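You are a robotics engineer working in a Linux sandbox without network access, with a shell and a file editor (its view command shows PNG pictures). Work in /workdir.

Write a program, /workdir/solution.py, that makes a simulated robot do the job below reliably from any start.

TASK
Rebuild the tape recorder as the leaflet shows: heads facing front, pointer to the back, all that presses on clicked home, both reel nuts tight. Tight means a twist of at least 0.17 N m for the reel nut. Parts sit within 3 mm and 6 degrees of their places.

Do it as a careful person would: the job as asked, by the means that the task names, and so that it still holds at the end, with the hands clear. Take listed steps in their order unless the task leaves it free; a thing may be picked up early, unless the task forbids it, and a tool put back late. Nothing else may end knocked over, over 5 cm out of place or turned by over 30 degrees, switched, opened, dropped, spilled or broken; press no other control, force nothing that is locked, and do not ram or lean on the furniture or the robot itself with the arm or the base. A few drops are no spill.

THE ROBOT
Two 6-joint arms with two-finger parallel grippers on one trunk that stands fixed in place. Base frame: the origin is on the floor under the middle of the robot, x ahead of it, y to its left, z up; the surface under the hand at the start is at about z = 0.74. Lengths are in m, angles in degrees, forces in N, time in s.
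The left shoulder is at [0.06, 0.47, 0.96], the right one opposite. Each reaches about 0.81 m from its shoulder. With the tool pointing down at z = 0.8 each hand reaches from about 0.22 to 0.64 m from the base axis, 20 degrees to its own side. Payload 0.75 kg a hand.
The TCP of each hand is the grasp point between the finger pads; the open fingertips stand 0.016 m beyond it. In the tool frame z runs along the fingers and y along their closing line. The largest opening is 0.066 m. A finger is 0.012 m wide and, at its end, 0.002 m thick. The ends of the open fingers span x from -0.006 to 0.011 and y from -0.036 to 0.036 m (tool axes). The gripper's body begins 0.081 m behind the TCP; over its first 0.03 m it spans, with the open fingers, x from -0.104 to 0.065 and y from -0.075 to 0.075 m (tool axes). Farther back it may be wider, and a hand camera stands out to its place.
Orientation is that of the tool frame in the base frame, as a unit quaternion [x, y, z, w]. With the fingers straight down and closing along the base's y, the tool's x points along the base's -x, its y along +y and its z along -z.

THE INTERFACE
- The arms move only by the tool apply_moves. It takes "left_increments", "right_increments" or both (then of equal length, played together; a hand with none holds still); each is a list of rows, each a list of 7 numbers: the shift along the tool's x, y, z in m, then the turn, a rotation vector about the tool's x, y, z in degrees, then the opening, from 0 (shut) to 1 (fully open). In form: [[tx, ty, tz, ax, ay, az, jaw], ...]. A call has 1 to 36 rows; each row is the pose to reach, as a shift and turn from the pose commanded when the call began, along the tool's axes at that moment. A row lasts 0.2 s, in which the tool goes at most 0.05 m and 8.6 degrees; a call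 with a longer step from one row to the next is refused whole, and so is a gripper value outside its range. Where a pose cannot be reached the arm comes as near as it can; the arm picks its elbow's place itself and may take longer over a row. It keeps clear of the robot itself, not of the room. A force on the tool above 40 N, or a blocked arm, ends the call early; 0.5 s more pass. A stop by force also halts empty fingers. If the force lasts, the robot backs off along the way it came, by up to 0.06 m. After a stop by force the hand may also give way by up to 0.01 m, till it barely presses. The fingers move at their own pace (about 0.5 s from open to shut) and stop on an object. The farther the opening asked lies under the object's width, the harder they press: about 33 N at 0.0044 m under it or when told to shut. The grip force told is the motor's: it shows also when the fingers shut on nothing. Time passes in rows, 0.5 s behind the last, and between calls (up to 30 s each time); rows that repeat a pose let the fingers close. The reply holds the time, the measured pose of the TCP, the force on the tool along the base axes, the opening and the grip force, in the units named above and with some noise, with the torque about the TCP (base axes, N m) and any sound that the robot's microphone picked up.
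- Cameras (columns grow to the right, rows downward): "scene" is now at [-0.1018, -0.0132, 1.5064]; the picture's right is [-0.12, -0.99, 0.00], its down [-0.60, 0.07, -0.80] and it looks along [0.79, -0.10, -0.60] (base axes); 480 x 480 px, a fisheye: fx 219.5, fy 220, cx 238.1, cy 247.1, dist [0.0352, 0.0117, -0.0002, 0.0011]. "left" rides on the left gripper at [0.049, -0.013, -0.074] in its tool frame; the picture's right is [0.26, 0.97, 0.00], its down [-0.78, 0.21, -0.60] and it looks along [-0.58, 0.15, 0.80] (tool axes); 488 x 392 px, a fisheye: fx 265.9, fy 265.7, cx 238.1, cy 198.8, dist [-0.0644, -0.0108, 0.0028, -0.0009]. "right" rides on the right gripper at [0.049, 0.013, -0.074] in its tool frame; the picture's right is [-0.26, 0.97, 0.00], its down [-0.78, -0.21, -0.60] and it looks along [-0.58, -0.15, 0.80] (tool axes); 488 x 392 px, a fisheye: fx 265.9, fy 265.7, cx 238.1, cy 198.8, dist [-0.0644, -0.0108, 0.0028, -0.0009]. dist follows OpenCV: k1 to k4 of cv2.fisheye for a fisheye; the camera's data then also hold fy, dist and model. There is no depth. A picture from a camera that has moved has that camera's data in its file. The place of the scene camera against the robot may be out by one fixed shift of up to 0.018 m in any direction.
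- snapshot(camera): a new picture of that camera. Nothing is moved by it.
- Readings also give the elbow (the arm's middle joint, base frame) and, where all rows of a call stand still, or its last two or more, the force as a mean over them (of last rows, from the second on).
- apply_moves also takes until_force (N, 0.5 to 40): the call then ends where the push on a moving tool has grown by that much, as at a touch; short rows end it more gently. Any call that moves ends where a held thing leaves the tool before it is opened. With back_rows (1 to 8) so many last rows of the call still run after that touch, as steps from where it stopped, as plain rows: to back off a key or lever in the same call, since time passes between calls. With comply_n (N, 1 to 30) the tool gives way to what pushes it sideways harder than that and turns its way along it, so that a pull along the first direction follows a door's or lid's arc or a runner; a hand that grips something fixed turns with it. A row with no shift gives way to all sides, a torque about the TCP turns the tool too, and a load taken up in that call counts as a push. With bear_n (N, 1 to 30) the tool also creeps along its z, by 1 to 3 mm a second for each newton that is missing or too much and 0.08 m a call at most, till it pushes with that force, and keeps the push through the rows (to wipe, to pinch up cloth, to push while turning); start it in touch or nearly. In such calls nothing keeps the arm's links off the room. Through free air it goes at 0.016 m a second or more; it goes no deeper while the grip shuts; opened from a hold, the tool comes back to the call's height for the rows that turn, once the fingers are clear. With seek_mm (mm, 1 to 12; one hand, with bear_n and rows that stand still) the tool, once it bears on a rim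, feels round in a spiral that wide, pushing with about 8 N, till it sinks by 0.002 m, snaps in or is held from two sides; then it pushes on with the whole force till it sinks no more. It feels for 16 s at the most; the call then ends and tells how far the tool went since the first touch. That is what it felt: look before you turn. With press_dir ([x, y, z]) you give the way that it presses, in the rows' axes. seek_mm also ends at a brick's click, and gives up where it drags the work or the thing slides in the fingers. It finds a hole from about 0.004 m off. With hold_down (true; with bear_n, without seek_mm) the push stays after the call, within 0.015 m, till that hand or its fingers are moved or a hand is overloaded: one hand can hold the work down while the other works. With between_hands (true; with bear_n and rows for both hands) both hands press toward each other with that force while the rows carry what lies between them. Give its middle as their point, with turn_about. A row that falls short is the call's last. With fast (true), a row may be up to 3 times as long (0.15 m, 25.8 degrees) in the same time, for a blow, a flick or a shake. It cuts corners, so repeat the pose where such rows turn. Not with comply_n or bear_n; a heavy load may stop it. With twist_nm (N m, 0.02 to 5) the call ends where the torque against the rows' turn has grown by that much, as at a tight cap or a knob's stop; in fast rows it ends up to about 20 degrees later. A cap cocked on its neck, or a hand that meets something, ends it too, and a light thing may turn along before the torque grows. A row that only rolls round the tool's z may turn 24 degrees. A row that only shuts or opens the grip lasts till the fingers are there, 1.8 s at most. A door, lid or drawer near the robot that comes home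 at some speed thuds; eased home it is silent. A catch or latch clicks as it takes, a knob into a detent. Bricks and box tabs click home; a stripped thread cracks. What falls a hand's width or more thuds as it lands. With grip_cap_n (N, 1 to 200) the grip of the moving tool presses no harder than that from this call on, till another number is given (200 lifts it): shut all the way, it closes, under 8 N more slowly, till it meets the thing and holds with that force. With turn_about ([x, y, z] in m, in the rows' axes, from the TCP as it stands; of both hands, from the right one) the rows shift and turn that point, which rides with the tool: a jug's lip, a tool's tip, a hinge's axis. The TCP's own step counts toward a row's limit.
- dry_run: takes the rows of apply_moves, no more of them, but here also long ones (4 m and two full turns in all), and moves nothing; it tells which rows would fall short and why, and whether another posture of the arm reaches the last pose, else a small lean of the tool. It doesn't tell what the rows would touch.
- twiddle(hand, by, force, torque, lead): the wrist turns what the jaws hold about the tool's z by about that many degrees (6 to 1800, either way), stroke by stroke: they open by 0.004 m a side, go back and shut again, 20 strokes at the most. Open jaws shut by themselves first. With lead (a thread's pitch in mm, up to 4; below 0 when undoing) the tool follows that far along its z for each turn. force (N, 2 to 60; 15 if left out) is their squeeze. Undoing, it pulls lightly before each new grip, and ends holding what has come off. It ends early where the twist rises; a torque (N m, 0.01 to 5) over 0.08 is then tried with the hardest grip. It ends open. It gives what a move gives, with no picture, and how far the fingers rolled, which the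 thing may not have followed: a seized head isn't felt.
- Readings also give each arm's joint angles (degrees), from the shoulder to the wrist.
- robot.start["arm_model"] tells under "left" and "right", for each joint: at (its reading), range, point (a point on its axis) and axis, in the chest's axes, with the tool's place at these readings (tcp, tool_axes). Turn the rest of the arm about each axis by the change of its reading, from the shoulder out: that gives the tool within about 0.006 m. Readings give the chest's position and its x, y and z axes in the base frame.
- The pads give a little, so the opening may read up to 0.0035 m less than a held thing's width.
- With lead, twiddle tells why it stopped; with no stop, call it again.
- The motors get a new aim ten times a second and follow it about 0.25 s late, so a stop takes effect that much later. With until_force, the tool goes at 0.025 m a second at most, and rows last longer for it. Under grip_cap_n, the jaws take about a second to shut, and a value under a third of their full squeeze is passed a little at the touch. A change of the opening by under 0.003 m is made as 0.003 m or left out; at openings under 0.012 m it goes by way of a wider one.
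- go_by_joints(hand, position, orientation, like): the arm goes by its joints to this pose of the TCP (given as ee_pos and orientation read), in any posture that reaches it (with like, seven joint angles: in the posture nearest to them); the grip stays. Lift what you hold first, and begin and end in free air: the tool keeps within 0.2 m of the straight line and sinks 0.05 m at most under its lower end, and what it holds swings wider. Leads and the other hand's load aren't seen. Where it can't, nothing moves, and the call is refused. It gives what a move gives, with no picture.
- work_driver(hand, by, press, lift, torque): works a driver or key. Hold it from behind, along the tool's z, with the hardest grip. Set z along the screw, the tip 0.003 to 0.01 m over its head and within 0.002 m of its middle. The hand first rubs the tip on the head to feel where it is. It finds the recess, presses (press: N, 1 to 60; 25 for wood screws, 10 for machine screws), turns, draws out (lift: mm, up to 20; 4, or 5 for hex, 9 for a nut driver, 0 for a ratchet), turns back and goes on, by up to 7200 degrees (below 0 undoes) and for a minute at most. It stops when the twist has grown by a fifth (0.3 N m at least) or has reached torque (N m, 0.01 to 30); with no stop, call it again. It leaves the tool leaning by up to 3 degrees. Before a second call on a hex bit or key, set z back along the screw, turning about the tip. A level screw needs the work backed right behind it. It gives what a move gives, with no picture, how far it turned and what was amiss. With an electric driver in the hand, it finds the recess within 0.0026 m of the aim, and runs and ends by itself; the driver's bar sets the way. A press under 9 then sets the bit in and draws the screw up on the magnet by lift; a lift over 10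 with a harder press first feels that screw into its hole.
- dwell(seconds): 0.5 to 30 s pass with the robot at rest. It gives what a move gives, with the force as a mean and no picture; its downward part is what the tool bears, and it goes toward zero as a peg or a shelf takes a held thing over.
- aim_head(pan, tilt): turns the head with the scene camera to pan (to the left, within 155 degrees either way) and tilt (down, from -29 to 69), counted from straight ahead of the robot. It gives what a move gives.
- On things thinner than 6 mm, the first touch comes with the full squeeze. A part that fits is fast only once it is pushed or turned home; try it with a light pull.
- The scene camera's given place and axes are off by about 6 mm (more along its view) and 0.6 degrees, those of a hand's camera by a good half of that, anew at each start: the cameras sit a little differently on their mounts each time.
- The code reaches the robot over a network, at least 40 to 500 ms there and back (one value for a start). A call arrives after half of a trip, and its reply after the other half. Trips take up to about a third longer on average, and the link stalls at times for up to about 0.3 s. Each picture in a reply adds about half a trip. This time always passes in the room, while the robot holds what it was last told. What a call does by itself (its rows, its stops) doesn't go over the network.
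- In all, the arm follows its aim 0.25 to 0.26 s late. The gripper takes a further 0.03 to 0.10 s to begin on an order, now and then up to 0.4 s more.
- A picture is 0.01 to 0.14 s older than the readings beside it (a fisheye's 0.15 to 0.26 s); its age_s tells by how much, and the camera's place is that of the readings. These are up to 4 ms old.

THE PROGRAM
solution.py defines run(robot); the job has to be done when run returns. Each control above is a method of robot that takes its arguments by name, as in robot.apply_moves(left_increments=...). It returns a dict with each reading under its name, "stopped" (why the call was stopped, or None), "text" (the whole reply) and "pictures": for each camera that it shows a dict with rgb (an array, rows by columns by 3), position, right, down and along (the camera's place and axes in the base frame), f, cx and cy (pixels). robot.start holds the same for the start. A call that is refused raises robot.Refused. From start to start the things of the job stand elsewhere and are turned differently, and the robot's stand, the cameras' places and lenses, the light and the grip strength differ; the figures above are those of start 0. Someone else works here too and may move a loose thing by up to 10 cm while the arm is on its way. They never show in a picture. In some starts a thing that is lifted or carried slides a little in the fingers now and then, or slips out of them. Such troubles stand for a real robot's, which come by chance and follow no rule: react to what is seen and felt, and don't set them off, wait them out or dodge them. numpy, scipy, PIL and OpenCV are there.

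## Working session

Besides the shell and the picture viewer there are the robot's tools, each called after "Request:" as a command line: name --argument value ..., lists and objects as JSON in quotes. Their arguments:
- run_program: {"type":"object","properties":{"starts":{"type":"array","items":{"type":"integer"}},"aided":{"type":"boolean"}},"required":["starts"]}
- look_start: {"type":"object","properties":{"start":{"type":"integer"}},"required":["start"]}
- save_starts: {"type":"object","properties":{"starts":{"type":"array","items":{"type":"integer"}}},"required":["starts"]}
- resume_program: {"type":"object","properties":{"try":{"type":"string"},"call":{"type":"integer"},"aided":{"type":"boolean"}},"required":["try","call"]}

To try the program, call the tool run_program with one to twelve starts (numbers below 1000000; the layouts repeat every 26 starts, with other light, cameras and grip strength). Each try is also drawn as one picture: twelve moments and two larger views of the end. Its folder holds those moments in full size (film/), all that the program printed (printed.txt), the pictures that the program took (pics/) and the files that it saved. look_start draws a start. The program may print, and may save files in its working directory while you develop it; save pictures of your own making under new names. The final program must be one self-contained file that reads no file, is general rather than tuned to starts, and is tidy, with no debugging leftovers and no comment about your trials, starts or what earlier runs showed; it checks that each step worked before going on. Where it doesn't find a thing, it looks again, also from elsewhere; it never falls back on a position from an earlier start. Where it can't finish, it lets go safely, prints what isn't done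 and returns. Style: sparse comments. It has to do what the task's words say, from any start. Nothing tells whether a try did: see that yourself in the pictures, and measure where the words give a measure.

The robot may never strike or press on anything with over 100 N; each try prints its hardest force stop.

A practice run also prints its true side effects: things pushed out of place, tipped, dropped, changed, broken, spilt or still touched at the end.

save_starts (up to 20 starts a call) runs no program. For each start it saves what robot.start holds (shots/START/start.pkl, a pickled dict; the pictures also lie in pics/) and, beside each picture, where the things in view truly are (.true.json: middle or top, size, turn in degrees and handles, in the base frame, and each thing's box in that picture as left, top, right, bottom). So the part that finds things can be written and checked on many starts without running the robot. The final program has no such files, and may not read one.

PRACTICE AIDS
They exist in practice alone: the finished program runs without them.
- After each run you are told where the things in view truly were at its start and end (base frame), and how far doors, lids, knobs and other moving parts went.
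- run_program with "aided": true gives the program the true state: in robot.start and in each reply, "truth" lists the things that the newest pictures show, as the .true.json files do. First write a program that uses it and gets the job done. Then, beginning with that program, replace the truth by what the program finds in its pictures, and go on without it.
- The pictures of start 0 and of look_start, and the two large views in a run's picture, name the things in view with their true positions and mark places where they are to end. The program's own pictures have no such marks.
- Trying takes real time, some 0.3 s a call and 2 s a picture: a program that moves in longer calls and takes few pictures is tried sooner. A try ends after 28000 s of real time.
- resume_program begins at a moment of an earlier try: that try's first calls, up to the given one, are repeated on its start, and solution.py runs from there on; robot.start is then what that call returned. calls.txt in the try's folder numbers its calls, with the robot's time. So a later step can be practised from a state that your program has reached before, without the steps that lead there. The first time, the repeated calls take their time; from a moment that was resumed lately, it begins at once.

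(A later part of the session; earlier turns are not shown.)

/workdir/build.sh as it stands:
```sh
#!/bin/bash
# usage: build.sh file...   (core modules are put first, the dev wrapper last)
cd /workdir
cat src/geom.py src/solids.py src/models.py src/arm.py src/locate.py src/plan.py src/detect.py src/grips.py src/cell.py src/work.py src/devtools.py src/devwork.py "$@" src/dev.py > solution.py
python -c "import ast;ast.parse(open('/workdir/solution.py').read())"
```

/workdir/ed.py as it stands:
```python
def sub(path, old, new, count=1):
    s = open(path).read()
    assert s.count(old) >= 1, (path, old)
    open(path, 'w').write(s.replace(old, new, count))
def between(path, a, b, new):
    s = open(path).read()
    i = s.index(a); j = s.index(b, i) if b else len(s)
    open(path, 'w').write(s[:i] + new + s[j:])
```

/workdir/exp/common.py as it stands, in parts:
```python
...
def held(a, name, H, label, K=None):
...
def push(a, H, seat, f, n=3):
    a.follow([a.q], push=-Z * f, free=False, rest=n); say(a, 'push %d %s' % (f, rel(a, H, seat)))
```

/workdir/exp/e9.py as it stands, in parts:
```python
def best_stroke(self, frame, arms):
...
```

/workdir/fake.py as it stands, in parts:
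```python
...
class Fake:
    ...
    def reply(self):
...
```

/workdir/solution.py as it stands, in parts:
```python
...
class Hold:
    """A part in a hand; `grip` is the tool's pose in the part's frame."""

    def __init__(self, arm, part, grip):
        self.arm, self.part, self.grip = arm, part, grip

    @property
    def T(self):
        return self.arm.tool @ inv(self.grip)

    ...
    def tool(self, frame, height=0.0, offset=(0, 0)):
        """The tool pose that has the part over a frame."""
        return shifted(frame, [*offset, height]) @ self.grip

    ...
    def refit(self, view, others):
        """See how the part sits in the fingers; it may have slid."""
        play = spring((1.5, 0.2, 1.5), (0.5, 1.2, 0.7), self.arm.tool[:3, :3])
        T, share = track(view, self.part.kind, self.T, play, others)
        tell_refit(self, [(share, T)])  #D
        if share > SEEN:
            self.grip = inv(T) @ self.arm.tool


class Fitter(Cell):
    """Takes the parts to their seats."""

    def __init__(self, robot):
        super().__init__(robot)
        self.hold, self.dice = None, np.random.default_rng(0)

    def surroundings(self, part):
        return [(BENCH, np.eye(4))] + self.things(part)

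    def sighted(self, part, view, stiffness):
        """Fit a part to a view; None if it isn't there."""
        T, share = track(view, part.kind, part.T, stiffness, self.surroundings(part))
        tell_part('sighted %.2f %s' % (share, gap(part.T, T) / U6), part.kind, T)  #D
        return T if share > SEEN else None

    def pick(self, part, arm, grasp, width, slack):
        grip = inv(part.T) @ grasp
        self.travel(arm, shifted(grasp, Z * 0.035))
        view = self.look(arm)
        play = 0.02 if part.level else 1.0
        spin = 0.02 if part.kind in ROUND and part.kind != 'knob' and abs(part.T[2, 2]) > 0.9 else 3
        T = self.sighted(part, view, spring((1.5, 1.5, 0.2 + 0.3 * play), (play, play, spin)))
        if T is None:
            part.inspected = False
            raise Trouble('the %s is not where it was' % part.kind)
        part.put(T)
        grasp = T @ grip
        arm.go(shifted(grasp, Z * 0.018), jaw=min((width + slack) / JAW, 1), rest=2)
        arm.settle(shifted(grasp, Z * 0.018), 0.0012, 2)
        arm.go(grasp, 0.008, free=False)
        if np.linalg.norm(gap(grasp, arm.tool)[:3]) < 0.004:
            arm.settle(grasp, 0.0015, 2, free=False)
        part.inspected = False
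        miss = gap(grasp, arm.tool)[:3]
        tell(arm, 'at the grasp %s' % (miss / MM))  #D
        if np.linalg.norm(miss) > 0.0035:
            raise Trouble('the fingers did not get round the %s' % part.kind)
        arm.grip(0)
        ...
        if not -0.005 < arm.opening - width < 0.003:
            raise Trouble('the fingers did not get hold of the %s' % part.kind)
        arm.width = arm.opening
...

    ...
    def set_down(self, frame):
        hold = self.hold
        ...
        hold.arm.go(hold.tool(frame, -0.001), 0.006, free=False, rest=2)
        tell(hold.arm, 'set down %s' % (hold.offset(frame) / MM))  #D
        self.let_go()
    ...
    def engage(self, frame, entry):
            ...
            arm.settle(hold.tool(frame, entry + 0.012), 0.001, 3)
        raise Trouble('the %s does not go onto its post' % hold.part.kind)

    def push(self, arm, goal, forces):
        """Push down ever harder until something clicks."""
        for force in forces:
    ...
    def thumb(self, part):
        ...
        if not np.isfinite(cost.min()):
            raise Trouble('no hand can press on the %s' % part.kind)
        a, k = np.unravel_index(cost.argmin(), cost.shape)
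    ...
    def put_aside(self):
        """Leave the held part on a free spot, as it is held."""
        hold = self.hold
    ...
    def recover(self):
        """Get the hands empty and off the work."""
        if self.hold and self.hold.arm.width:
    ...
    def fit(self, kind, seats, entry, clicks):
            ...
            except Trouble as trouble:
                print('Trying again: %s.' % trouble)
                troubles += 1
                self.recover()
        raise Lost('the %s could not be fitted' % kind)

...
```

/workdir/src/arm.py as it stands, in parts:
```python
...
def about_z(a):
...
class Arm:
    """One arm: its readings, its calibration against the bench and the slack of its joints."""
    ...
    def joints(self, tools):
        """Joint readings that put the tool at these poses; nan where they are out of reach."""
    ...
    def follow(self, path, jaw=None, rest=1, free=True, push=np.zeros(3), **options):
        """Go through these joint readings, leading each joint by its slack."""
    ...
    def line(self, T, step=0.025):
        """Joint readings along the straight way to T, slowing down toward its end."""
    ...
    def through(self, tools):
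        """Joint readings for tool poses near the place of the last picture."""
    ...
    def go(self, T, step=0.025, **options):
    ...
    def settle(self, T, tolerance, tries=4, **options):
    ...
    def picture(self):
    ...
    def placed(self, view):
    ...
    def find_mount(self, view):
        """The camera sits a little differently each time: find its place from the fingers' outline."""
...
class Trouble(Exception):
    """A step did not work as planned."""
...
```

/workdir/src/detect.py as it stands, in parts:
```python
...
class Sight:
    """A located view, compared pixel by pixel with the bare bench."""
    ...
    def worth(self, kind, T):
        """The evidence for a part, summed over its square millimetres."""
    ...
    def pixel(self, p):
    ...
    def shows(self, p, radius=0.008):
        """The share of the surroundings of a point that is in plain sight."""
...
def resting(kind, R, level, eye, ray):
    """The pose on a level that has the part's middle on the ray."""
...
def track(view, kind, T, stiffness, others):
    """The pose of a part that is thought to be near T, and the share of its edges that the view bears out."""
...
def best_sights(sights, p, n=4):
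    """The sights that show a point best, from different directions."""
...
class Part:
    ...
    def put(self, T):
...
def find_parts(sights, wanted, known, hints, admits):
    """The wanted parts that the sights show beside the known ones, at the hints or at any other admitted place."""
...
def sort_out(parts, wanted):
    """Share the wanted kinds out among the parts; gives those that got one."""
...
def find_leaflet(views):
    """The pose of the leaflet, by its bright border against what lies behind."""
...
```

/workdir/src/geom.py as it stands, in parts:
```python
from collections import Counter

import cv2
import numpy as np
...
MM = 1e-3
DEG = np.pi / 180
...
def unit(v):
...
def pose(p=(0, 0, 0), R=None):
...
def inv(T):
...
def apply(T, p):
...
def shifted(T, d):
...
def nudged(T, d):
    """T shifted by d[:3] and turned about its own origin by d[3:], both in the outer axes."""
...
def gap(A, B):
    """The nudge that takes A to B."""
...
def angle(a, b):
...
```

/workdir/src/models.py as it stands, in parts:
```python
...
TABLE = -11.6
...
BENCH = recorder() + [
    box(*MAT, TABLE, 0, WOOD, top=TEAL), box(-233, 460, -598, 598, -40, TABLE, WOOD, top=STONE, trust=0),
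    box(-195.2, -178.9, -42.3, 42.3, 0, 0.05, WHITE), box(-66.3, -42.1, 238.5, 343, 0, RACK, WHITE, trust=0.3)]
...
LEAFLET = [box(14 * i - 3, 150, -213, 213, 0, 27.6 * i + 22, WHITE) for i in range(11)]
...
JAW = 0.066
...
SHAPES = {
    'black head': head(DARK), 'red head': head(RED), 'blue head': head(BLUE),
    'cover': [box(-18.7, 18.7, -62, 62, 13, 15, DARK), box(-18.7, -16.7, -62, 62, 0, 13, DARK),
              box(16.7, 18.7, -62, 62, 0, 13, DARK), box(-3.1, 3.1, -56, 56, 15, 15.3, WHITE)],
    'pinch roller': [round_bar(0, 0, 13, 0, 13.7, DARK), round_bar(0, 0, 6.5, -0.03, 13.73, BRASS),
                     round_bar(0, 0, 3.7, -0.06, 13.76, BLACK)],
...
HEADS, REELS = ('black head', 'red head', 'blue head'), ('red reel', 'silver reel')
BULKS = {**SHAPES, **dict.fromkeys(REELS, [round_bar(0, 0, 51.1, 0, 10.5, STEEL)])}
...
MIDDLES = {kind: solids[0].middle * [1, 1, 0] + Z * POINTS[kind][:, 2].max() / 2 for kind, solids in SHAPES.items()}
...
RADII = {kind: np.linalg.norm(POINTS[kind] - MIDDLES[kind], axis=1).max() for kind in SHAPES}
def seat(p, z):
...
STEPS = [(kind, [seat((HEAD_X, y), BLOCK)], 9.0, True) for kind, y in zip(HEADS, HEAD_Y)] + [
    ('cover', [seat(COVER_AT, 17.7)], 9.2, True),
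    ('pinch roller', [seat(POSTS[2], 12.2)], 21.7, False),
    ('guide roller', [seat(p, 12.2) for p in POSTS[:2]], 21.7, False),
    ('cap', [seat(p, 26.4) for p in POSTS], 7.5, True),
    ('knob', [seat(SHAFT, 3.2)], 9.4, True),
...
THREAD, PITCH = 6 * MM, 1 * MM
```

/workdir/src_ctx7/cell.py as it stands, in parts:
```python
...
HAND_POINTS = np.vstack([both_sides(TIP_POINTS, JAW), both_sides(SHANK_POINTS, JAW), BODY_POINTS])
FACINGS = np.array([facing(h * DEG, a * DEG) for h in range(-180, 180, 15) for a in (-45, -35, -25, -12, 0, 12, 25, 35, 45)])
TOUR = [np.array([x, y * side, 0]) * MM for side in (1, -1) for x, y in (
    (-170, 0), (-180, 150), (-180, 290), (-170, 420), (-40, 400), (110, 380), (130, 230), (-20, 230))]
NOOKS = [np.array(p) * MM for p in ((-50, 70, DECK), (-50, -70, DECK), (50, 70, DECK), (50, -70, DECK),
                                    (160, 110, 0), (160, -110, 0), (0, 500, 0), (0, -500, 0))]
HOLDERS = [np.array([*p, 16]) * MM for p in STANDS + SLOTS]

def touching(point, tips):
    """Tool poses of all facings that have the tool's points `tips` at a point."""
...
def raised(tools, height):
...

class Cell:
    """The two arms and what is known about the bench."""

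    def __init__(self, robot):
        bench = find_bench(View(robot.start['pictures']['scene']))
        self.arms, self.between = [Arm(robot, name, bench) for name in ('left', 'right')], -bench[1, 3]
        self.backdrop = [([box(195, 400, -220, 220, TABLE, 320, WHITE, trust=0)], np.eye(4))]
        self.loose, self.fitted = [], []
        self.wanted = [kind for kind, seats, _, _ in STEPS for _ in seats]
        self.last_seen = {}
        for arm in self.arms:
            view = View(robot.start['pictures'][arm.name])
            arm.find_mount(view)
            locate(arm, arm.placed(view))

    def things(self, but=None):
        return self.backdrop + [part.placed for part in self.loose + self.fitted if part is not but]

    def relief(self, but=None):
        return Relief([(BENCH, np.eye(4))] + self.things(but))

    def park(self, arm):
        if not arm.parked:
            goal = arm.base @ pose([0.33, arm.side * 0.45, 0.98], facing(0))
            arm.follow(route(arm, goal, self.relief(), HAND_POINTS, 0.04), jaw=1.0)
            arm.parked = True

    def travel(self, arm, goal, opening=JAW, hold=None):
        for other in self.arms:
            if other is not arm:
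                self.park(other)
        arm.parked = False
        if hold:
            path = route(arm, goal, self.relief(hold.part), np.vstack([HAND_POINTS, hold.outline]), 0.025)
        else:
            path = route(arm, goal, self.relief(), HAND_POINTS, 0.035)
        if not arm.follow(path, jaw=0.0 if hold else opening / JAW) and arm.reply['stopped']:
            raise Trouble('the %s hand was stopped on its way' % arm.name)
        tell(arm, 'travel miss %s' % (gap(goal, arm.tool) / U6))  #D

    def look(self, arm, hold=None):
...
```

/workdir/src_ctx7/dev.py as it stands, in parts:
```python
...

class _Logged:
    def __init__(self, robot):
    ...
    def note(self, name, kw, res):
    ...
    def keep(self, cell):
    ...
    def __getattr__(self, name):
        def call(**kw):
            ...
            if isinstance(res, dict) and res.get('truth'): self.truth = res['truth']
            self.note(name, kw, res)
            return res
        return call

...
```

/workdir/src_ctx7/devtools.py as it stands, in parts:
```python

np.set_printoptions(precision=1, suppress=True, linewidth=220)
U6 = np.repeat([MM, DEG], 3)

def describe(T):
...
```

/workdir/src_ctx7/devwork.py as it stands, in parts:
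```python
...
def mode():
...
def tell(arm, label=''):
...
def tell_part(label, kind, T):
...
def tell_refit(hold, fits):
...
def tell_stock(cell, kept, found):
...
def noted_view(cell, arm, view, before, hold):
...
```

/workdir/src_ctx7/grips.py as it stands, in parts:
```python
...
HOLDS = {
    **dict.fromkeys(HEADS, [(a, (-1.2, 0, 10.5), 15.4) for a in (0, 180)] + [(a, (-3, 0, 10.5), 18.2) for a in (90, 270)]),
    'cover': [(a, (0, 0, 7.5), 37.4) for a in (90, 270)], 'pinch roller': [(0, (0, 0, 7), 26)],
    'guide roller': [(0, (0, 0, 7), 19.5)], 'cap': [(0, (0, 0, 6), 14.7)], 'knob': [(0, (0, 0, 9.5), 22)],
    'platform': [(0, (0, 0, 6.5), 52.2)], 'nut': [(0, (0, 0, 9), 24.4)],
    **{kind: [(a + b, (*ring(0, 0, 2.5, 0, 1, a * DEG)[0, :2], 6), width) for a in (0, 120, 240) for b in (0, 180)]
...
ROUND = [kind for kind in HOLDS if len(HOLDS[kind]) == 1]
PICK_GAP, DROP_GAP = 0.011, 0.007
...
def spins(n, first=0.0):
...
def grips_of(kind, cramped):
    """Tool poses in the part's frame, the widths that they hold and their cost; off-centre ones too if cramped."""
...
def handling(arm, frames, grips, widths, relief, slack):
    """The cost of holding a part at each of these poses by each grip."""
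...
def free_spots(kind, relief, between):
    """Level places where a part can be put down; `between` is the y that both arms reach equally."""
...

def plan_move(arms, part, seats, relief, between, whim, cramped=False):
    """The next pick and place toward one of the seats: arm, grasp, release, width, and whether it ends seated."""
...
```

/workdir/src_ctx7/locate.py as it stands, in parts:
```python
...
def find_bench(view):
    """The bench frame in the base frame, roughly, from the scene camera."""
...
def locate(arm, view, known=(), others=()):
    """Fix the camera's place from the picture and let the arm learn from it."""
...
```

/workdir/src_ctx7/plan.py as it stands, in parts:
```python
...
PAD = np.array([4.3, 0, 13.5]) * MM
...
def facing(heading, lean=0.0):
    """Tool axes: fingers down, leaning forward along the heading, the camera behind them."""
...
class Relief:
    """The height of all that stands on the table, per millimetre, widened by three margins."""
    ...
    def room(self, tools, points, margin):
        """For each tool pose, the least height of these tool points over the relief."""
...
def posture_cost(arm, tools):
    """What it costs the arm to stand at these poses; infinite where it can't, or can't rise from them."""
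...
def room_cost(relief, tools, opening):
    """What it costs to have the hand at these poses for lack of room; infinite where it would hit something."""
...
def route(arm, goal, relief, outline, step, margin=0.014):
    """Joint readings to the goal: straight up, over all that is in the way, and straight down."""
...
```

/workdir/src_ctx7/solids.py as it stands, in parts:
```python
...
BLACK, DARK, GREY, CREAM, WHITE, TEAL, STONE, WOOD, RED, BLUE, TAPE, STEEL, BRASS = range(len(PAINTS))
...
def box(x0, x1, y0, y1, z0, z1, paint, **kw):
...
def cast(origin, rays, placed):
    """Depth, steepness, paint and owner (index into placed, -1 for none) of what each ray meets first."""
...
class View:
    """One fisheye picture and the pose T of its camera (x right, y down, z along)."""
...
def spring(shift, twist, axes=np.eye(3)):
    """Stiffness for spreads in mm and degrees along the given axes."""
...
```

```bash
cd /workdir && sed -i '1s/.*/from t_id import *\nimport time/' t_sv.py && (timeout 570 bash rsv.sh > /tmp/rsv.out 2>&1 &) ; sleep 3; python - <<'EOF'
from ed import *
between('src/cell.py', "class Cell:", None, '''class Cell:
    """The two arms and what is known about the bench."""

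    def __init__(self, robot):
        bench = find_bench(View(robot.start['pictures']['scene']))
        self.arms, self.between = [Arm(robot, name, bench) for name in ('left', 'right')], -bench[1, 3]
        self.backdrop = [([box(195, 400, -220, 220, TABLE, 320, WHITE, trust=0)], np.eye(4))]
        self.loose, self.fitted = [], []
        self.wanted = [kind for kind, seats, _, _ in STEPS for _ in seats]
        self.last_seen, self.letdowns = {}, []
        for arm in self.arms:
            view = View(robot.start['pictures'][arm.name])
            arm.find_mount(view)
            locate(arm, arm.placed(view))

    def fixtures(self, but=None):
        return self.backdrop + [(BULKS[part.kind], part.T) for part in self.fitted if part is not but]

    def things(self, but=None):
        return self.fixtures(but) + [(SHAPES[part.kind], part.T) for part in self.loose if part is not but]

    def relief(self, but=None):
        return Relief([(BENCH, np.eye(4)), (TRUNK, self.arms[0].base)] + self.things(but))

    def move(self, arm, goal, hold=None):
        relief = self.relief(hold and hold.part)
        outline, step, jaw = (np.vstack([HAND_POINTS, hold.outline]), 0.025, 0.0) if hold else (HAND_POINTS, 0.035, 1.0)
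        for _ in range(2):
            if arm.follow(route(arm, goal, relief, outline, step), jaw):
                tell(arm, 'travel miss %s' % (gap(goal, arm.tool) / U6))  #D
                return
            tell(arm, 'TRAVEL CUT %s' % (gap(goal, arm.tool) / U6))  #D
            if arm.reply['stopped']:
                raise Trouble('the %s hand was stopped on its way' % arm.name)
        if arm.miss(goal) > 0.012:
            raise Trouble('the %s hand does not get to its goal' % arm.name)

    def park(self, arm):
        if not arm.parked:
            self.move(arm, arm.base @ pose([0.33, arm.side * 0.45, 0.98], facing(0)))
            arm.parked = True

    def travel(self, arm, goal, hold=None):
        for other in self.arms:
            if other is not arm:
                self.park(other)
        arm.parked = False
        self.move(arm, goal, hold)

    def look(self, arm, hold=None):
        """A picture from the hand's camera, located on the bench."""
        view = arm.picture()
        bare = list(view.riders)
        if hold:
            view.riders.append((BULKS[hold.part.kind], inv(hold.grip @ arm.mount)))
        before = view.T  #D
        view.support = locate(arm, view, others=self.things(hold and hold.part))
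        view.riders = bare
        noted_view(self, arm, view, before, hold)  #D
        return view

    def look_at(self, p, distance, taken=()):
        """A view of a point from a handy direction that differs from those taken; None if there is none."""
        relief, options = self.relief(), []
        for arm in self.arms:
            gaze = unit(PAD + X * 0.008 - arm.mount[:3, 3])
            tools, rays = touching(p, arm.mount[:3, 3] + gaze * distance), FACINGS @ gaze
            cost = posture_cost(arm, tools) + room_cost(relief, raised(tools, -0.01), JAW) + 0.5 * arm.parked
            cost += (np.arccos(-rays[:, 2]) / (20 * DEG) - 1.1) ** 2 + 0.3 * np.nan_to_num(np.abs(arm.joints(tools) - arm.q)).max(1)
            cost += 0.5 * unit(rays * [1, 1, 0]) @ unit(p * [1, 0.6, 0])
            cost += 10 * (cast(p + Z * 0.02, -rays, [(BENCH, np.eye(4))] + self.backdrop)[3] >= 0)
            for view in taken:
                cost += 3 * np.exp(-((rays - unit(p - view.T[:3, 3])) ** 2).sum(1) / 0.2)
            options.append((cost.min(), arm, tools[cost.argmin()]))
        cost, arm, tool = min(options, key=lambda o: o[0])
        if not np.isfinite(cost):
            return None
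        try:
            self.travel(arm, tool)
        except Trouble as trouble:
            print('Looking from elsewhere: %s.' % trouble)
        view = self.look(arm)
        return view if view.support else None

    def views(self, points, distance, taken=()):
        views = []
        for p in points:
            near = [v for v in [*taken, *views] if angle(p - v.T[:3, 3], v.T[:3, 2]) < 25 * DEG]
            views += filter(None, [self.look_at(p, distance, near)])
        return views

    def strikes(self, p):
        """How often taking a part from this place has failed."""
        return sum(np.linalg.norm(p - q) < 0.015 for q in self.letdowns)

    def take_stock(self, views, hints=(), reach=np.inf):
        """Bring the list of loose parts up to date with these views, within reach of the first hint."""
        sights = [Sight(view, self.fixtures()) for view in views]

        def gone(part):
            p = part.middle
            near = [s for s in best_sights(sights, p) if s.shows(p, RADII[part.kind]) > 0.8 and s.pixel(p) < 1.1]
            return near and max(s.worth(part.kind, part.T) for s in near) < 0.15 * part.evidence

        def admits(p):
            return self.strikes(p) < 3 and (np.isinf(reach) or np.linalg.norm(p - hints[0]) < reach)

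        kept = [part for part in self.loose if not gone(part)]
        self.last_seen.update({part.kind: part.middle for part in self.loose if part not in kept})
        found = find_parts(sights, self.wanted, kept, hints, admits)
        tell_stock(self, kept, found)  #D
        self.loose = sort_out(kept + found, self.wanted)

    def survey(self):
        views = [view for view in [self.look_at(p, 0.24) for p in TOUR] if view]
        if not views:
            raise Lost('the bench is not in sight')
        self.backdrop = [(LEAFLET, find_leaflet(views))]
        self.take_stock(views, HOLDERS)

    def inspect(self, part):
        """Find a part anew in close views; in more of them if it could be taken for something else."""
        p, views, here = part.middle, [], [part]
        self.last_seen[part.kind] = p
        for _ in range(2):
            views += self.views([p] * 2, 0.165, views)
            if views:
                self.loose = [other for other in self.loose if other not in here]
                self.take_stock(views, [p], 0.13)
                here = [other for other in self.loose if np.linalg.norm(other.middle - p) < 0.015]
                if all(other.lead > 0.1 for other in here):
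                    break
        for other in here:
            other.inspected = True

    def search(self, kind):
        """Look for a missing kind, first where it was last seen."""
        last = self.last_seen.get(kind, NOOKS[4])
        points = [last] * 2 + sorted(TOUR + NOOKS, key=lambda p: np.linalg.norm(p - last))
        taken = []
        for i in range(0, 2 * len(points), 2):
            if any(part.kind == kind for part in self.loose):
                return
            if i == len(points):
                self.letdowns.clear()
            taken += self.views((2 * points)[i:i + 2], 0.22, taken)
            self.take_stock(taken[-3:], HOLDERS * (kind in HEADS + REELS))
        raise Lost('the %s is nowhere to be seen' % kind)

    def choose(self, kind):
        """A loose part of this kind whose place is well known."""
        for _ in range(12):
            self.loose = [part for part in self.loose if self.strikes(part.middle) < 3]
            self.search(kind)
            part = min((p for p in self.loose if p.kind == kind), key=lambda p: (self.strikes(p.middle), not p.inspected, p.tilt))
            if part.inspected:
                return part
            self.inspect(part)
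        raise Lost('the %s cannot be made out' % kind)


class Lost(Exception):
    """The job cannot go on."""
''')
sub('src/cell.py', "HOLDERS = ", "TRUNK = [box(-200, 185, -700, 700, 700, 850, BLACK)]\nHOLDERS = ")
EOF
cat > src/work.py <<'EOF'


# ---------------------------------------------------------------- picking and fitting

SEEN = 0.42
SUNK = 3.4 * MM


def spin_play(kind):
    """How far a part may be turned from where it is thought to be; no play where a turn cannot be seen."""
    return 0.02 if kind in ROUND and kind != 'knob' else 3


class Hold:
    """A part in a hand; `grip` is the tool's pose in the part's frame."""

    def __init__(self, arm, part, grip):
        self.arm, self.part, self.grip = arm, part, grip

    @property
    def T(self):
        return self.arm.tool @ inv(self.grip)

    @property
    def outline(self):
        ends = np.vstack([s.points[s.ends] for s in BULKS[self.part.kind]])
        points = ends[:, 0] + (ends[:, 1] - ends[:, 0]) * np.linspace(0, 1, 7)[:, None, None]
        return apply(inv(self.grip), points.reshape(-1, 3))

    def tool(self, frame, height=0.0, offset=(0, 0)):
        """The tool pose that has the part over a frame."""
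        return shifted(frame, [*offset, height]) @ self.grip

    def offset(self, frame):
        return self.T[:3, 3] - frame[:3, 3]

    def refit(self, view, others):
        """See how the part sits in the fingers; it may have slid."""
        play = np.linalg.inv(spring((1.5, 0.2, 1.5), (0.5, 1.2, 0.7), self.arm.tool[:3, :3]))
        if self.part.kind == 'knob':
            play[3:, 3:] += np.outer(self.T[:3, 2], self.T[:3, 2]) * (2.5 * DEG) ** 2
        T, share = track(view, self.part.kind, self.T, np.linalg.inv(play), others)
        tell_refit(self, [(share, T)])  #D
        if share > SEEN:
            self.grip = inv(T) @ self.arm.tool


class Feel:
    """Where a part will drop onto its post, judged by where it has landed: lower on the chamfer round its hole."""

    places = np.stack(np.meshgrid(*[np.linspace(-4, 4, 33)] * 2), -1).reshape(-1, 2) * MM
    chamfers, levels = np.array([0.8, 1.4, 2.0, 2.7, 3.4])[:, None] * MM, np.linspace(-6, 6, 41) * MM

    def __init__(self):
        self.landings, self.weights = np.zeros((0, 3)), np.zeros(0)

    def add(self, landing):
        self.landings, self.weights = np.vstack([self.landings, landing]), np.r_[self.weights, 1]

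    def age(self, shift):
        """A new picture has moved the map; what was felt before it counts less."""
        self.landings, self.weights = self.landings + shift, self.weights * 0.6

    def judge(self):
        """The best place to try next, and the level of the post's top."""
        def prior(d, spread):
            return -3 * np.log1p((d / spread) ** 2 / 4)
        odds = prior(np.linalg.norm(self.places, axis=1), 1.0 * MM) + prior(self.levels, 1.2 * MM)[:, None, None] + 0 * self.chamfers
        for landing, weight in zip(self.landings, self.weights):
            r = np.linalg.norm(self.places - landing[:2], axis=1)
            miss = landing[2] - self.levels[:, None, None] + 0.9 * np.maximum(self.chamfers - r, 0)
            odds += weight * np.log((np.exp(-0.5 * (miss / (0.35 * MM)) ** 2) + 0.03) * (1 - 0.9 * np.exp(-0.5 * (r / (0.5 * MM)) ** 2)))
        belief = np.exp(odds - odds.max())
        chance = ndimage.gaussian_filter(belief.sum((0, 1)).reshape(33, 33), 2.5, mode='constant')
        return self.places[chance.argmax()], np.average(self.levels, weights=belief.sum((1, 2)))


class Fitter(Cell):
    """Takes the parts to their seats."""

    def __init__(self, robot):
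        super().__init__(robot)
        self.hold, self.dice = None, np.random.default_rng(0)

    def whim(self, troubles):
        """Random costs, so that a plan that has failed is not simply made again."""
        return lambda shape: self.dice.random(shape) * 0.4 * troubles

    def surroundings(self, part):
        return [(BENCH, np.eye(4))] + self.things(part)

    def check_hold(self):
        """Look at the part in the fingers; gives how far that has moved the hand's known place."""
        hold, before = self.hold, self.hold.arm.tool
        hold.refit(self.look(hold.arm, hold), self.surroundings(hold.part))
        return apply(hold.arm.tool, PAD) - apply(before, PAD)

    def reach_round(self, arm, grasp, opening):
        """Lower the fingers round a part."""
        above = shifted(grasp, Z * 0.018)
        arm.go(above, jaw=min(opening / JAW, 1), rest=2)
        arm.settle(above, 0.0012, 2)
        arm.go(grasp, 0.008, free=False)
        if arm.miss(grasp) < 0.004:
            arm.settle(grasp, 0.0015, 2, free=False)

    def take(self, arm, grasp, width, kind):
        tell(arm, 'at the grasp %s' % (gap(grasp, arm.tool)[:3] / MM))  #D
        if arm.miss(grasp) > 0.0035:
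            raise Trouble('the fingers did not get round the %s' % kind)
        arm.grip(0)
        if not -0.005 < arm.opening - width < 0.003:
            tell(arm, 'shut')  #D
            raise Trouble('the fingers did not get hold of the %s' % kind)

    def pick(self, part, arm, grasp, width, slack):
        grip, part.inspected = inv(part.T) @ grasp, False
        self.travel(arm, shifted(grasp, Z * 0.035))
        play, spin = 0.02 if part.level else 1.0, spin_play(part.kind) if abs(part.T[2, 2]) > 0.9 else 3
        T, share = track(self.look(arm), part.kind, part.T, spring((1.5, 1.5, 0.2 + 0.3 * play), (play, play, spin)), self.surroundings(part))
        tell_part('sighted %.2f %s' % (share, gap(part.T, T) / U6), part.kind, T)  #D
        if share < SEEN:
            raise Trouble('the %s is not where it was' % part.kind)
        part.put(T)
        grasp = T @ grip
        self.reach_round(arm, grasp, width + slack)
        self.take(arm, grasp, width, part.kind)
        arm.width = arm.opening
        d = gap(pose(PAD), inv(grasp) @ arm.tool @ pose(PAD)) * [1, 0, 1, 0, 1, 0]
        self.hold = Hold(arm, part, grip @ nudged(pose(PAD), d) @ pose(-PAD))
        arm.go(shifted(arm.tool, Z * 0.016), 0.006, free=False, rest=0)
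        self.rise(arm, 0.016)
        self.check_hold()

    def rise(self, arm, height, **options):
        path = arm.line(shifted(arm.tool, Z * height), 0.01)
        path = path[~np.isnan(path).any(1)]
        if len(path):
            arm.follow(path, **options)

    def withdraw(self, arm):
        """Open the fingers a little and draw them straight up."""
        arm.follow([arm.q], free=False)
        if arm.jaw == 0:
            arm.grip(arm.opening + DROP_GAP)
        arm.go(shifted(arm.tool, Z * 0.02), 0.007, free=False, rest=0)
        self.rise(arm, 0.015)

    def let_go(self):
        hold, self.hold = self.hold, None
        hold.part.put(hold.T)
        hold.arm.width = 0.0
        self.withdraw(hold.arm)

    def set_down(self, frame):
        hold, arm = self.hold, self.hold.arm
        self.travel(arm, hold.tool(frame, 0.02), hold)
        self.check_hold()
        arm.settle(hold.tool(frame, 0.007), 0.0015, 3)
        for depth in (0.001, 0.003):
            if hold.offset(frame)[2] > 0.001:
                arm.go(hold.tool(frame, -depth), 0.004, free=False, rest=2)
        tell(arm, 'set down %s' % (hold.offset(frame) / MM))  #D
        if np.linalg.norm(hold.offset(frame)) > 0.007:
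            raise Trouble('the %s does not come down on the bench' % hold.part.kind)
        self.let_go()

    def dip(self, top, aim, level):
        """Lower the held part onto the top of its post at one place; gives where it lands."""
        hold, arm = self.hold, self.hold.arm
        high, low = max(level, 0) + 0.003, min(level, 0) - 0.0055
        way = [(high, hold.offset(top)[:2]), (high, aim)] + [(z, aim) for z in high + (low - high) * np.array([0.06, 0.24, 0.47, 0.7, 1])]
        arm.follow(arm.through([hold.tool(top, z, p) for z, p in way]), free=False)
        tell(arm, 'peck %s aim %s level %.1f landed %s' % (hold.part.kind, aim / MM, level / MM, hold.offset(top) / MM))  #D
        if -SUNK < hold.offset(top)[2] - level < -0.0014:
            arm.go(hold.tool(top, level - 0.008, hold.offset(top)[:2]), 0.003, push=-Z * 4, free=False)
            tell(arm, '  deeper %s' % (hold.offset(top) / MM))  #D
        return hold.offset(top)

    def peck(self, top, feel, wobble):
        """Dip the part here and there, turned a little this way and that, until it sinks onto its post."""
        lag = np.zeros(2)
        for _ in range(9):
            aim, level = feel.judge()
            landed = self.dip(top @ pose(R=about_z(self.dice.normal() * wobble)), aim - lag, level)
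            if landed[2] < level - SUNK:
                return True
            feel.add(landed)
            lag += 0.3 * (landed[:2] - aim)
        return False

    def push(self, arm, goal, forces):
        """Push down ever harder until something clicks."""
        for force in forces:
            if arm.clicked or not arm.go(goal, push=-Z * force, free=False, rest=2):
                break
            tell(arm, 'push %d %s' % (force, gap(goal, arm.tool)[:3] / MM))  #D

    def sink(self, frame, entry, clicks, feel):
        """Take a part that has found its post down to its seat; tells whether it is far enough on to be let go."""
        hold, arm = self.hold, self.hold.arm
        axis, level = hold.offset(frame)[:2], feel.judge()[1]
        arm.go(hold.tool(frame, min(level, 0) - 0.001, axis), 0.005, free=False)
        tell(arm, 'down %s' % (hold.offset(frame) / MM))  #D
        if clicks:
            self.push(arm, hold.tool(frame, min(level, 0) - 0.002, axis), (8, 13, 18))
        for _ in range(6 * (entry > 0.02)):
            height = hold.offset(frame)[2]
            if not 0.0025 < height - level < entry - 0.006:
                break
            aside = axis + self.dice.normal(size=2) * 0.0008
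            way = [(height + 0.002, axis), (height + 0.002, aside)] + [(z, aside) for z in np.linspace(height, max(height - 0.008, -0.003), 3)]
            arm.follow(arm.through([hold.tool(frame, z, p) for z, p in way]), free=False)
            tell(arm, 'wiggle %s' % (hold.offset(frame) / MM))  #D
        if arm.clicked:
            return True
        if clicks:
            feel.age(self.check_hold())
            level = feel.judge()[1]
        feel.add(hold.offset(frame) - Z * entry)
        return hold.offset(frame)[2] - level < min(entry - SUNK, max(0.003, entry - 0.01))

    def engage(self, frame, entry, clicks):
        """Bring the held part from above its post down onto it."""
        hold, arm, feel, top = self.hold, self.hold.arm, Feel(), shifted(frame, Z * entry)
        for attempt in range(4):
            feel.age(self.check_hold())
            tell_part('over', hold.part.kind, hold.T)  #D
            arm.settle(hold.tool(top, 0.004), 0.001, 3)
            if entry < 0.006:
                # So short a drop can only be told from the level of the top, felt beside the hole.
                feel.add(self.dip(top, 0.0055 * arm.tool[:2, 1], 0.0))
            if self.peck(top, feel, attempt * 0.0005 / RADII[hold.part.kind]) and self.sink(frame, entry, clicks, feel):
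                return
            arm.go(hold.tool(top, 0.008, hold.offset(top)[:2]), 0.005, free=False, rest=0)
            arm.settle(hold.tool(top, 0.012), 0.001, 3)
        raise Trouble('the %s does not go onto its post' % hold.part.kind)

    def thumb(self, part, clicks):
        """Press a part down with the fingertips; gives the arm that did it."""
        opening = 0.0 if clicks else min(RADII[part.kind], 0.024)
        top = apply(part.T, MIDDLES[part.kind] * [1, 1, 2])
        tips = [4.3 * MM, 0, 0.016] - np.outer(np.sign(FACINGS[:, 2, 0].round(2)) * 4.9 * MM, X)
        tools, relief = touching(top, tips), self.relief()
        lean = (np.arccos(-tools[:, 2, 2].clip(-1, 1)) / (35 * DEG)) ** 2
        cost = np.array([posture_cost(arm, tools) + room_cost(relief, raised(tools, 0.001), opening) + lean + 0.5 * arm.parked
                         + 0.3 * np.nan_to_num(np.abs(arm.joints(tools) - arm.q)).max(1) for arm in self.arms])
        if not np.isfinite(cost.min()):
            raise Trouble('no hand can press on the %s' % part.kind)
        a, k = np.unravel_index(cost.argmin(), cost.shape)
        arm, tool = self.arms[a], tools[k]
        self.travel(arm, shifted(tool, Z * 0.025))
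        self.look(arm)
        arm.clicked = False
        arm.go(shifted(tool, Z * 0.02), jaw=opening / JAW, rest=3)
        arm.settle(shifted(tool, Z * 0.005), 0.001, 3)
        self.push(arm, tool, (6, 14, 20, 25) if clicks else (6,))
        arm.follow([arm.q], free=False)
        self.rise(arm, 0.03, free=False)
        return arm

    def height_on(self, arm, part, frame, entry):
        """How high above its seat a part is seen on its post."""
        arm.grip(JAW)
        view, taken = self.look(arm), []
        for _ in range(4):
            if view:
                play = spring((1.2, 1.2, 1.2), (0.6, 0.6, spin_play(part.kind)))
                fits = [track(view, part.kind, shifted(frame, Z * h), play, self.surroundings(part)) for h in np.arange(0, entry - 0.002, 0.006)]
                shares = [share - 0.02 * bool(i) - (np.linalg.norm(gap(frame, T)[:2]) > 0.003) for i, (T, share) in enumerate(fits)]
                tell_part('on post %s %s' % (np.array(shares) * 100, gap(frame, fits[np.argmax(shares)][0]) / U6), part.kind, fits[np.argmax(shares)][0])  #D
                if max(shares) > SEEN:
                    return gap(frame, fits[np.argmax(shares)][0])[2]
                taken.append(view)
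            view = self.look_at(frame[:3, 3], 0.165, taken)
        raise Trouble('the %s is not on its post' % part.kind)

    def mount(self, frame, entry, clicks):
        """Put the held part on its seat and make sure that it is home."""
        hold, arm, part = self.hold, self.hold.arm, self.hold.part
        self.travel(arm, hold.tool(frame, entry + 0.012), hold)
        arm.clicked = False
        try:
            self.engage(frame, entry, clicks)
        except Slip as slip:
            print('Looking where it went: %s.' % slip)
        self.let_go()
        for presses in range(3):
            if clicks and arm.clicked:
                break
            height = self.height_on(arm, part, frame, entry)
            part.put(shifted(frame, Z * height))
            if height < 0.003 and (presses == 2 or not clicks):
                break
            if presses == 2:
                part.inspected = True
                raise Trouble('the %s does not go home' % part.kind)
            arm = self.thumb(part, clicks)
        part.put(frame)
        after_mount(self, arm, part)  #D

    def put_aside(self):
        """Leave the held part on a free spot, as it is held."""
        hold = self.hold
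        kind, relief = hold.part.kind, self.relief(hold.part)
        frames = np.array([resting(kind, R @ hold.T[:3, :3], p[2] / MM, p, Z)
                           for p in free_spots(kind, relief, self.between) if p[2] < 0.001 for R in spins(24)[:, :3, :3]])
        cost = handling(hold.arm, raised(frames, 0.002), hold.grip[None], np.array([hold.arm.opening]), relief, DROP_GAP)
        self.set_down(frames[(cost + self.whim(2)(cost.shape)).argmin()])

    def recover(self):
        """Get the hands empty and off the work."""
        for _ in range(3):
            if self.hold and self.hold.arm.width:
                with suppress(Trouble):
                    self.put_aside()
        if self.hold:
            hold, self.hold = self.hold, None
            relief = self.relief(hold.part)
            if hold.arm.width:
                with suppress(Trouble):
                    hold.arm.go(shifted(hold.arm.tool, -Z * relief.room(hold.arm.tool, hold.outline, 0)), 0.005, free=False)
            hold.arm.width = 0.0
            hold.part.put(pose([*hold.T[:2, 3], relief.height(hold.T[:3, 3], 0)]))
        for arm in self.arms:
            if not arm.parked:
                with suppress(Trouble):
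                    self.withdraw(arm)

    def fit(self, kind, seats, entry, clicks):
        """Bring one part of this kind to one of the seats; gives the part."""
        troubles = 0
        for _ in range(16):
            place = None
            try:
                part = self.choose(kind)
                place = part.middle
                arm, grasp, release, width, final, slack = plan_move(self.arms, part, seats, self.relief(), self.between, self.whim(troubles))
                frame = release @ inv(grasp) @ part.T
                self.pick(part, arm, grasp, width, slack)
                place = None
                if final:
                    self.mount(frame, entry * MM, clicks)
                    self.loose.remove(part)
                    self.fitted.append(part)
                    return part
                self.set_down(frame)
            except Trouble as trouble:
                print('Trying again: %s.' % trouble)
                troubles += 1
                self.letdowns += [] if place is None else [place]
                self.recover()
        raise Lost('the %s could not be fitted' % kind)

    def nut_height(self, arm, nut):
        """The height at which a nut is seen, or else believed to be."""
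        T, share = track(self.look(arm), 'nut', nut.T, spring((0.7, 0.7, 1.0), (0.5, 0.5, 0.02)), self.surroundings(nut))
        tell_part('nut seen %.2f dz %.1f' % (share, (T[2, 3] - nut.T[2, 3]) / MM), 'nut', T)  #D
        return (T if share > SEEN else nut.T)[2, 3]

    def screw(self, nut, bottom, troubles):
        """Turn a nut down its thread, stroke by stroke, until it has resisted three times running."""
        arm, grip, span = best_stroke(self.arms, nut.T, self.relief(), self.whim(troubles))
        width = HOLDS['nut'][0][2] * MM

        def tool(turned=0.0, height=0.0):
            return shifted(nut.T, Z * height) @ pose(R=about_z(-turned)) @ grip

        def swing(goal, height=0.0, **options):
            now = -gap(tool(), arm.tool)[5]
            angles = np.linspace(now, goal, int(abs(goal - now) / (7.5 * DEG)) + 2)[1:]
            return arm.follow(arm.through([tool(a, height) for a in angles]), **options)

        self.travel(arm, tool(0, 0.03))
        self.look(arm)
        self.reach_round(arm, tool(), width + 0.009)
        stops, total = 0, 0.0
        for stroke in range(1, int(22 * np.pi / span)):
            arm.settle(tool(), 0.002, 2)
            self.take(arm, tool(), width, 'nut')
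            down = nut.T[2, 3] < bottom + 0.002
            if down and (stops > 2 or total > 17 * np.pi):
                swing(min(span, 35 * DEG), free=False)
                tell(arm, 'FIRM %s torque %s' % (gap(tool(), arm.tool) / U6, arm.torque * 100))  #D
                return self.withdraw(arm)
            if stops > 3:
                raise Trouble('the nut binds on its thread')
            swing(span, -0.0005, free=False, twist_nm=0.2)
            stops, turned = (stops + 1) * bool(arm.reply['stopped']), -gap(tool(), arm.tool)[5]
            tell(arm, 'stroke %d turned %.0f off %s torque %s' % (stroke, turned / DEG, gap(tool(turned), arm.tool) / U6, arm.torque * 100))  #D
            total += turned
            arm.grip(width + 0.009)
            swing(0.0)
            height = nut.T[2, 3] - PITCH * turned / (2 * np.pi)
            if stops or stroke % 6 == 0:
                height += 0.5 * (self.nut_height(arm, nut) - height)
            nut.T[2, 3] = np.clip(height, bottom, bottom + THREAD)
        raise Trouble('the nut does not get tight')

    def tighten(self, nut):
        bottom = nut.T[2, 3] - THREAD
        for troubles in range(5):
            try:
                return self.screw(nut, bottom, troubles)
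            except Trouble as trouble:
                print('Trying again: %s.' % trouble)
                self.recover()
        raise Lost('a nut could not be tightened')

    def do_step(self, kind, seats, entry, clicks):
        while seats:
            print('=====', kind); DEV.keep(self)  #D
            part = self.fit(kind, seats, entry, clicks)
            seats = [seat for seat in seats if np.linalg.norm(seat[:2, 3] - part.T[:2, 3]) > 0.01]
            if kind == 'nut':
                self.tighten(part)
            self.wanted.remove(kind)

    def clear_off(self):
        if self.hold:
            self.recover()
        for arm in 2 * self.arms:
            with suppress(Trouble):
                self.park(arm)
EOF
python - <<'EOF'
from ed import *
sub('src/geom.py', "from collections import Counter\n", "from collections import Counter\nfrom contextlib import suppress\n")
sub('src/grips.py', "\nnp.set_printoptions" if False else "def plan_move(", '''def best_stroke(arms, frame, relief, whim):
    """The arm, the first grip and the angle of a long and easy clockwise turn of the nut at this frame."""
    grips, widths, extra = grips_of('nut', False)
    steep = (extra == 0) & (grips[:, 2, 2] < -0.5)
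    grips, turns, strokes = grips[steep], spins(36)[::-1], []
    for arm in arms:
        cost = handling(arm, frame @ turns, grips, widths[steep], relief, 0.008) + whim((1, len(grips)))
        worst = cost
        for n in range(1, 13):
            worst = np.maximum(worst, np.roll(cost, -n, 0))
            i, g = np.unravel_index(worst.argmin(), worst.shape)
            strokes.append((np.log(n) - 0.35 * worst[i, g], arm, turns[i] @ grips[g], n * 10 * DEG))
    merit, *stroke = max(strokes, key=lambda s: s[0])
    if not np.isfinite(merit):
        raise Trouble('no hand can turn the nut')
    print('   stroke', stroke[0].name, describe(frame @ stroke[1]), 'span', stroke[2] / DEG, 'merit %.2f' % merit)  #D
    return stroke


def plan_move(''')
open('src/devwork.py','a').write('''

def after_mount(cell, arm, part):
    if DEV.truth and part.kind in HEADS + ('knob', 'cover', 'cap'):
        cell.look(arm); tell_part('after', part.kind, part.T)
        if part.kind in HEADS and mode() % 2:
            arm = cell.thumb(part, True)
            cell.look(arm); tell_part('thumbed', part.kind, part.T)
    tell(arm, 'MOUNTED %s clicked %s' % (part.kind, arm.clicked))
''')
sub('src/dev.py', "            self.note(name, kw, res)\n            return res", "            self.note(name, kw, res)\n            if res.get('t', 0) > globals().get('T_LIMIT', 3000): raise _TimeUp()\n            return res")
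sub('src/dev.py', "class _Logged:", "class _TimeUp(Exception): pass\n\n\nclass _Logged:")
EOF
cat > exp/full.py <<'EOF'


def run(robot):
    global CELL
    CELL = cell = Fitter(robot)
    cell.survey()
    print('loose', len(cell.loose))
    for step in STEPS:
        try:
            cell.do_step(*step)
        except Lost as e:
            print('LOST', e); print('LOST', e, file=_sys.__stdout__)
            cell.recover()
    cell.clear_off()
    DEV.keep(cell)
    print('END', cell.wanted, 't', cell.arms[0].reply['t'])
EOF
./build.sh exp/full.py; cat /tmp/rsv.out | cut -c1-200
```

```text
(no output)
```

```bash
cd /workdir && cat fake.py | head -60; sleep 200; cat /tmp/rsv.out | cut -c1-200
```

```text
"""A kinematic stand-in for the robot, to shake out plain bugs offline."""
import pickle, sys, os, numpy as np, time
from scipy.spatial.transform import Rotation
class Fake:
    class Refused(Exception): pass
    def __init__(self, s, G):
        self.G=G; self.start=pickle.load(open(f'/workdir/shots/{s}/start.pkl','rb'))
        O,things=pickle.load(open('/workdir/layouts.pkl','rb'))[s]
        self.start['truth']=things; self.O=O
        self.arms={h:G['Arm'](self,h,G['pose'](O)) for h in ('left','right')}
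        self.state=dict(self.start); self.t=0
    def reply(self):
        r=dict(self.state); r.update(t=self.t,stopped=None,text='head pan, tilt\n',pictures={})
        for h,a in self.arms.items():
            T=a.chain(a.q); r[h+'_ee_pos']=T[:3,3]; r[h+'_orientation']=Rotation.from_matrix(T[:3,:3]).as_quat()
            r[h+'_joint angles']=np.insert(np.degrees(a.q),2,0); r[h+'_opening']=a.opening
        return r
    def apply_moves(self,**kw):
        G=self.G
        for h,a in self.arms.items():
            rows=kw.get(h+'_increments')
            if rows is None: continue
            assert 1<=len(rows)<=36; last=np.eye(4)
            for r in rows:
                S=G['pose'](r[:3],G['turn'](np.radians(r[3:6]))); d=G['gap'](last,S); last=S
                assert np.linalg.norm(d[:3])<.05 and np.linalg.norm(d[3:])<.15 and 0<=r[6]<=1
                q=a.unchain(a.aim@S); assert not np.isnan(q).any(),'reach'
                sag=a.sag(q); slack=np.array([0.25, 0.2 - 0.35 * np.degrees(sag[1]), 0.4, 0.12, 0.08, 0.28])*np.pi/180
                a.q=np.clip(a.q,q-sag-slack,q-sag+slack)
            a.aim=a.aim@S; a.opening=rows[-1][6]*.066; self.t+=.2*len(rows)+.8
        return self.reply()
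    def snapshot(self,camera):
        G=self.G; a=self.arms[camera]; p=dict(self.start['pictures'][camera]); T=a.chain(a.q)@a.told_mount
        p.update(position=T[:3,3],right=T[:3,0],down=T[:3,1],along=T[:3,2]); self.t+=.5
        r=self.reply(); r['pictures']={camera:p}; return r
if __name__=='__main__':
    G={}; exec(open('/workdir/solution.py').read(),G)
    real=G['locate']; G['locate']=lambda *a,**k:.9
    os.makedirs('/tmp/fk_start0',exist_ok=True); os.chdir('/tmp/fk_start0')
    f=Fake(int(sys.argv[1]),G); G['run'](f); print('sim t',f.t); print(open('out.txt').read()[-int(sys.argv[2]):])
```

```bash
cd /workdir && sleep 100; cat /tmp/o1 /tmp/o2 | cut -c1-200; ps aux | grep t_sv | head -3
```

```text
start 0 truth 17 found 17 kept 17 3+64s
start 1 truth 17 found 17 kept 17 3+57s
    kept cap t17 [-195. -228.    7.] is cap 0 [ 3.7 -0.   2.1] dy 0 [('cap', 997), ('cap', 991), ('cap', 884)]
start 2 truth 17 found 17 kept 17 3+46s
    kept cap t0 [-207.   -3.   -7.] is cap 86 [ 1.9  0.  -2.3] dy 0 [('cap', 1058), ('cap', 894), ('cap', 881)]
start 3 truth 17 found 17 kept 17 3+48s
start 6 truth 17 found 17 kept 17 3+54s
start 8 truth 17 found 17 kept 17 3+46s
agent     6158  0.0  0.0   4320  2668 ?        S    16:29   0:00 grep t_sv
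```

```bash
cd /workdir && sleep 20; cat /tmp/o2 | cut -c1-200; export OMP_NUM_THREADS=1 OPENBLAS_NUM_THREADS=1; (timeout 540 python -u fake2.py 0 2>&1 | tail -15 | cut -c1-200) & 
sed 's/for step in STEPS:/for step in STEPS[8:]:/' exp/full.py > exp/t1.py; sleep 2; ./build.sh exp/t1.py; timeout 530 python -u fake2.py 27 2>&1 | tail -15 | cut -c1-200; wait; ./build.sh exp/full.py; grep -E "=====|Trying|LOST|END|stroke (l|r)|FIRM" /tmp/fk_start0/out.txt /tmp/fk_start27/out.txt | cut -c1-170
```

```text
start 11 truth 17 found 17 kept 17 3+49s
    kept red head t1 [-73. 237.   5.] is red head 90 [-0.5  6.  -2.6] dy 0 [('red h', 957), ('red h', 783), ('red h', 767)]
start 12 truth 17 found 17 kept 17 3+68s
    kept platform t0 [-56. 415.  -5.] is platform 12 [ 0.7 -1.1 -6.1] dy 0 [('platf', 10125)]
start 13 truth 17 found 17 kept 17 3+41s
start 14 truth 17 found 17 kept 17 3+53s
    kept cap t12 [ -48. -385.    6.] is cap 0 [0.7 2.1 1.5] dy 0 [('cap', 1011), ('cap', 981), ('cap', 939)]
start 17 truth 17 found 17 kept 17 3+73s
    kept black head t7 [-39. 290.  15.] is black head 8 [ 3.   0.4 -0. ] dy -86 [('black', 879), ('black', 877), ('guide', 288)]
start 19 truth 17 found 17 kept 17 3+40s
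LOST a nut could not be tightened
real 83 cpu 83 calls 286
sim t 568.799999999999
LOST the knob could not be fitted
LOST a nut could not be tightened
real 173 cpu 172 calls 878
sim t 1564.3000000000047
/tmp/fk_start0/out.txt:===== black head
/tmp/fk_start0/out.txt:===== red head
/tmp/fk_start0/out.txt:===== blue head
/tmp/fk_start0/out.txt:===== cover
/tmp/fk_start0/out.txt:===== pinch roller
/tmp/fk_start0/out.txt:===== guide roller
/tmp/fk_start0/out.txt:===== guide roller
/tmp/fk_start0/out.txt:===== cap
/tmp/fk_start0/out.txt:===== cap
/tmp/fk_start0/out.txt:===== cap
/tmp/fk_start0/out.txt:===== knob
/tmp/fk_start0/out.txt:LOST the knob could not be fitted
/tmp/fk_start0/out.txt:===== platform
/tmp/fk_start0/out.txt:===== platform
/tmp/fk_start0/out.txt:===== red reel
/tmp/fk_start0/out.txt:===== silver reel
/tmp/fk_start0/out.txt:===== nut
/tmp/fk_start0/out.txt:   stroke left [ 52  68 108] hd 29 lean +0 span 119.99999999999999 merit 2.27
/tmp/fk_start0/out.txt:Trying again: the fingers did not get hold of the nut.
/tmp/fk_start0/out.txt:   stroke left [ 52  68 102] hd 29 lean +0 span 119.99999999999999 merit 2.27
/tmp/fk_start0/out.txt:Trying again: the fingers did not get hold of the nut.
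/tmp/fk_start0/out.txt:   stroke left [ 52  68 102] hd 19 lean +5 span 119.99999999999999 merit 2.19
/tmp/fk_start0/out.txt:Trying again: the fingers did not get hold of the nut.
/tmp/fk_start0/out.txt:   stroke left [ 52  68 102] hd 19 lean +15 span 119.99999999999999 merit 2.18
/tmp/fk_start0/out.txt:Trying again: the fingers did not get hold of the nut.
/tmp/fk_start0/out.txt:   stroke left [ 52  68 102] hd 19 lean +10 span 119.99999999999999 merit 2.12
/tmp/fk_start0/out.txt:Trying again: the fingers did not get hold of the nut.
/tmp/fk_start0/out.txt:LOST a nut could not be tightened
/tmp/fk_start0/out.txt:END ['knob', 'nut', 'nut'] t 1564.3000000000047
/tmp/fk_start27/out.txt:===== platform
/tmp/fk_start27/out.txt:===== platform
/tmp/fk_start27/out.txt:===== red reel
/tmp/fk_start27/out.txt:===== silver reel
/tmp/fk_start27/out.txt:===== nut
/tmp/fk_start27/out.txt:   stroke right [ 52 -68 108] hd 97 lean +19 span 119.99999999999999 merit 2.12
/tmp/fk_start27/out.txt:Trying again: the fingers did not get hold of the nut.
/tmp/fk_start27/out.txt:   stroke right [ 52 -68 102] hd 97 lean +25 span 119.99999999999999 merit 2.02
/tmp/fk_start27/out.txt:Trying again: the fingers did not get hold of the nut.
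/tmp/fk_start27/out.txt:   stroke right [ 52 -68 102] hd 97 lean +14 span 119.99999999999999 merit 2.01
/tmp/fk_start27/out.txt:Trying again: the fingers did not get hold of the nut.
/tmp/fk_start27/out.txt:   stroke right [ 52 -68 102] hd 97 lean +14 span 119.99999999999999 merit 2.03
/tmp/fk_start27/out.txt:Trying again: the fingers did not get hold of the nut.
/tmp/fk_start27/out.txt:   stroke right [ 52 -68 102] hd 97 lean +19 span 119.99999999999999 merit 2.10
/tmp/fk_start27/out.txt:Trying again: the fingers did not get hold of the nut.
/tmp/fk_start27/out.txt:LOST a nut could not be tightened
/tmp/fk_start27/out.txt:END ['black head', 'red head', 'blue head', 'cover', 'pinch roller', 'guide roller', 'guide roller', 'cap', 'cap', 'cap', 'knob', 'nut', 'nut'] t 
```

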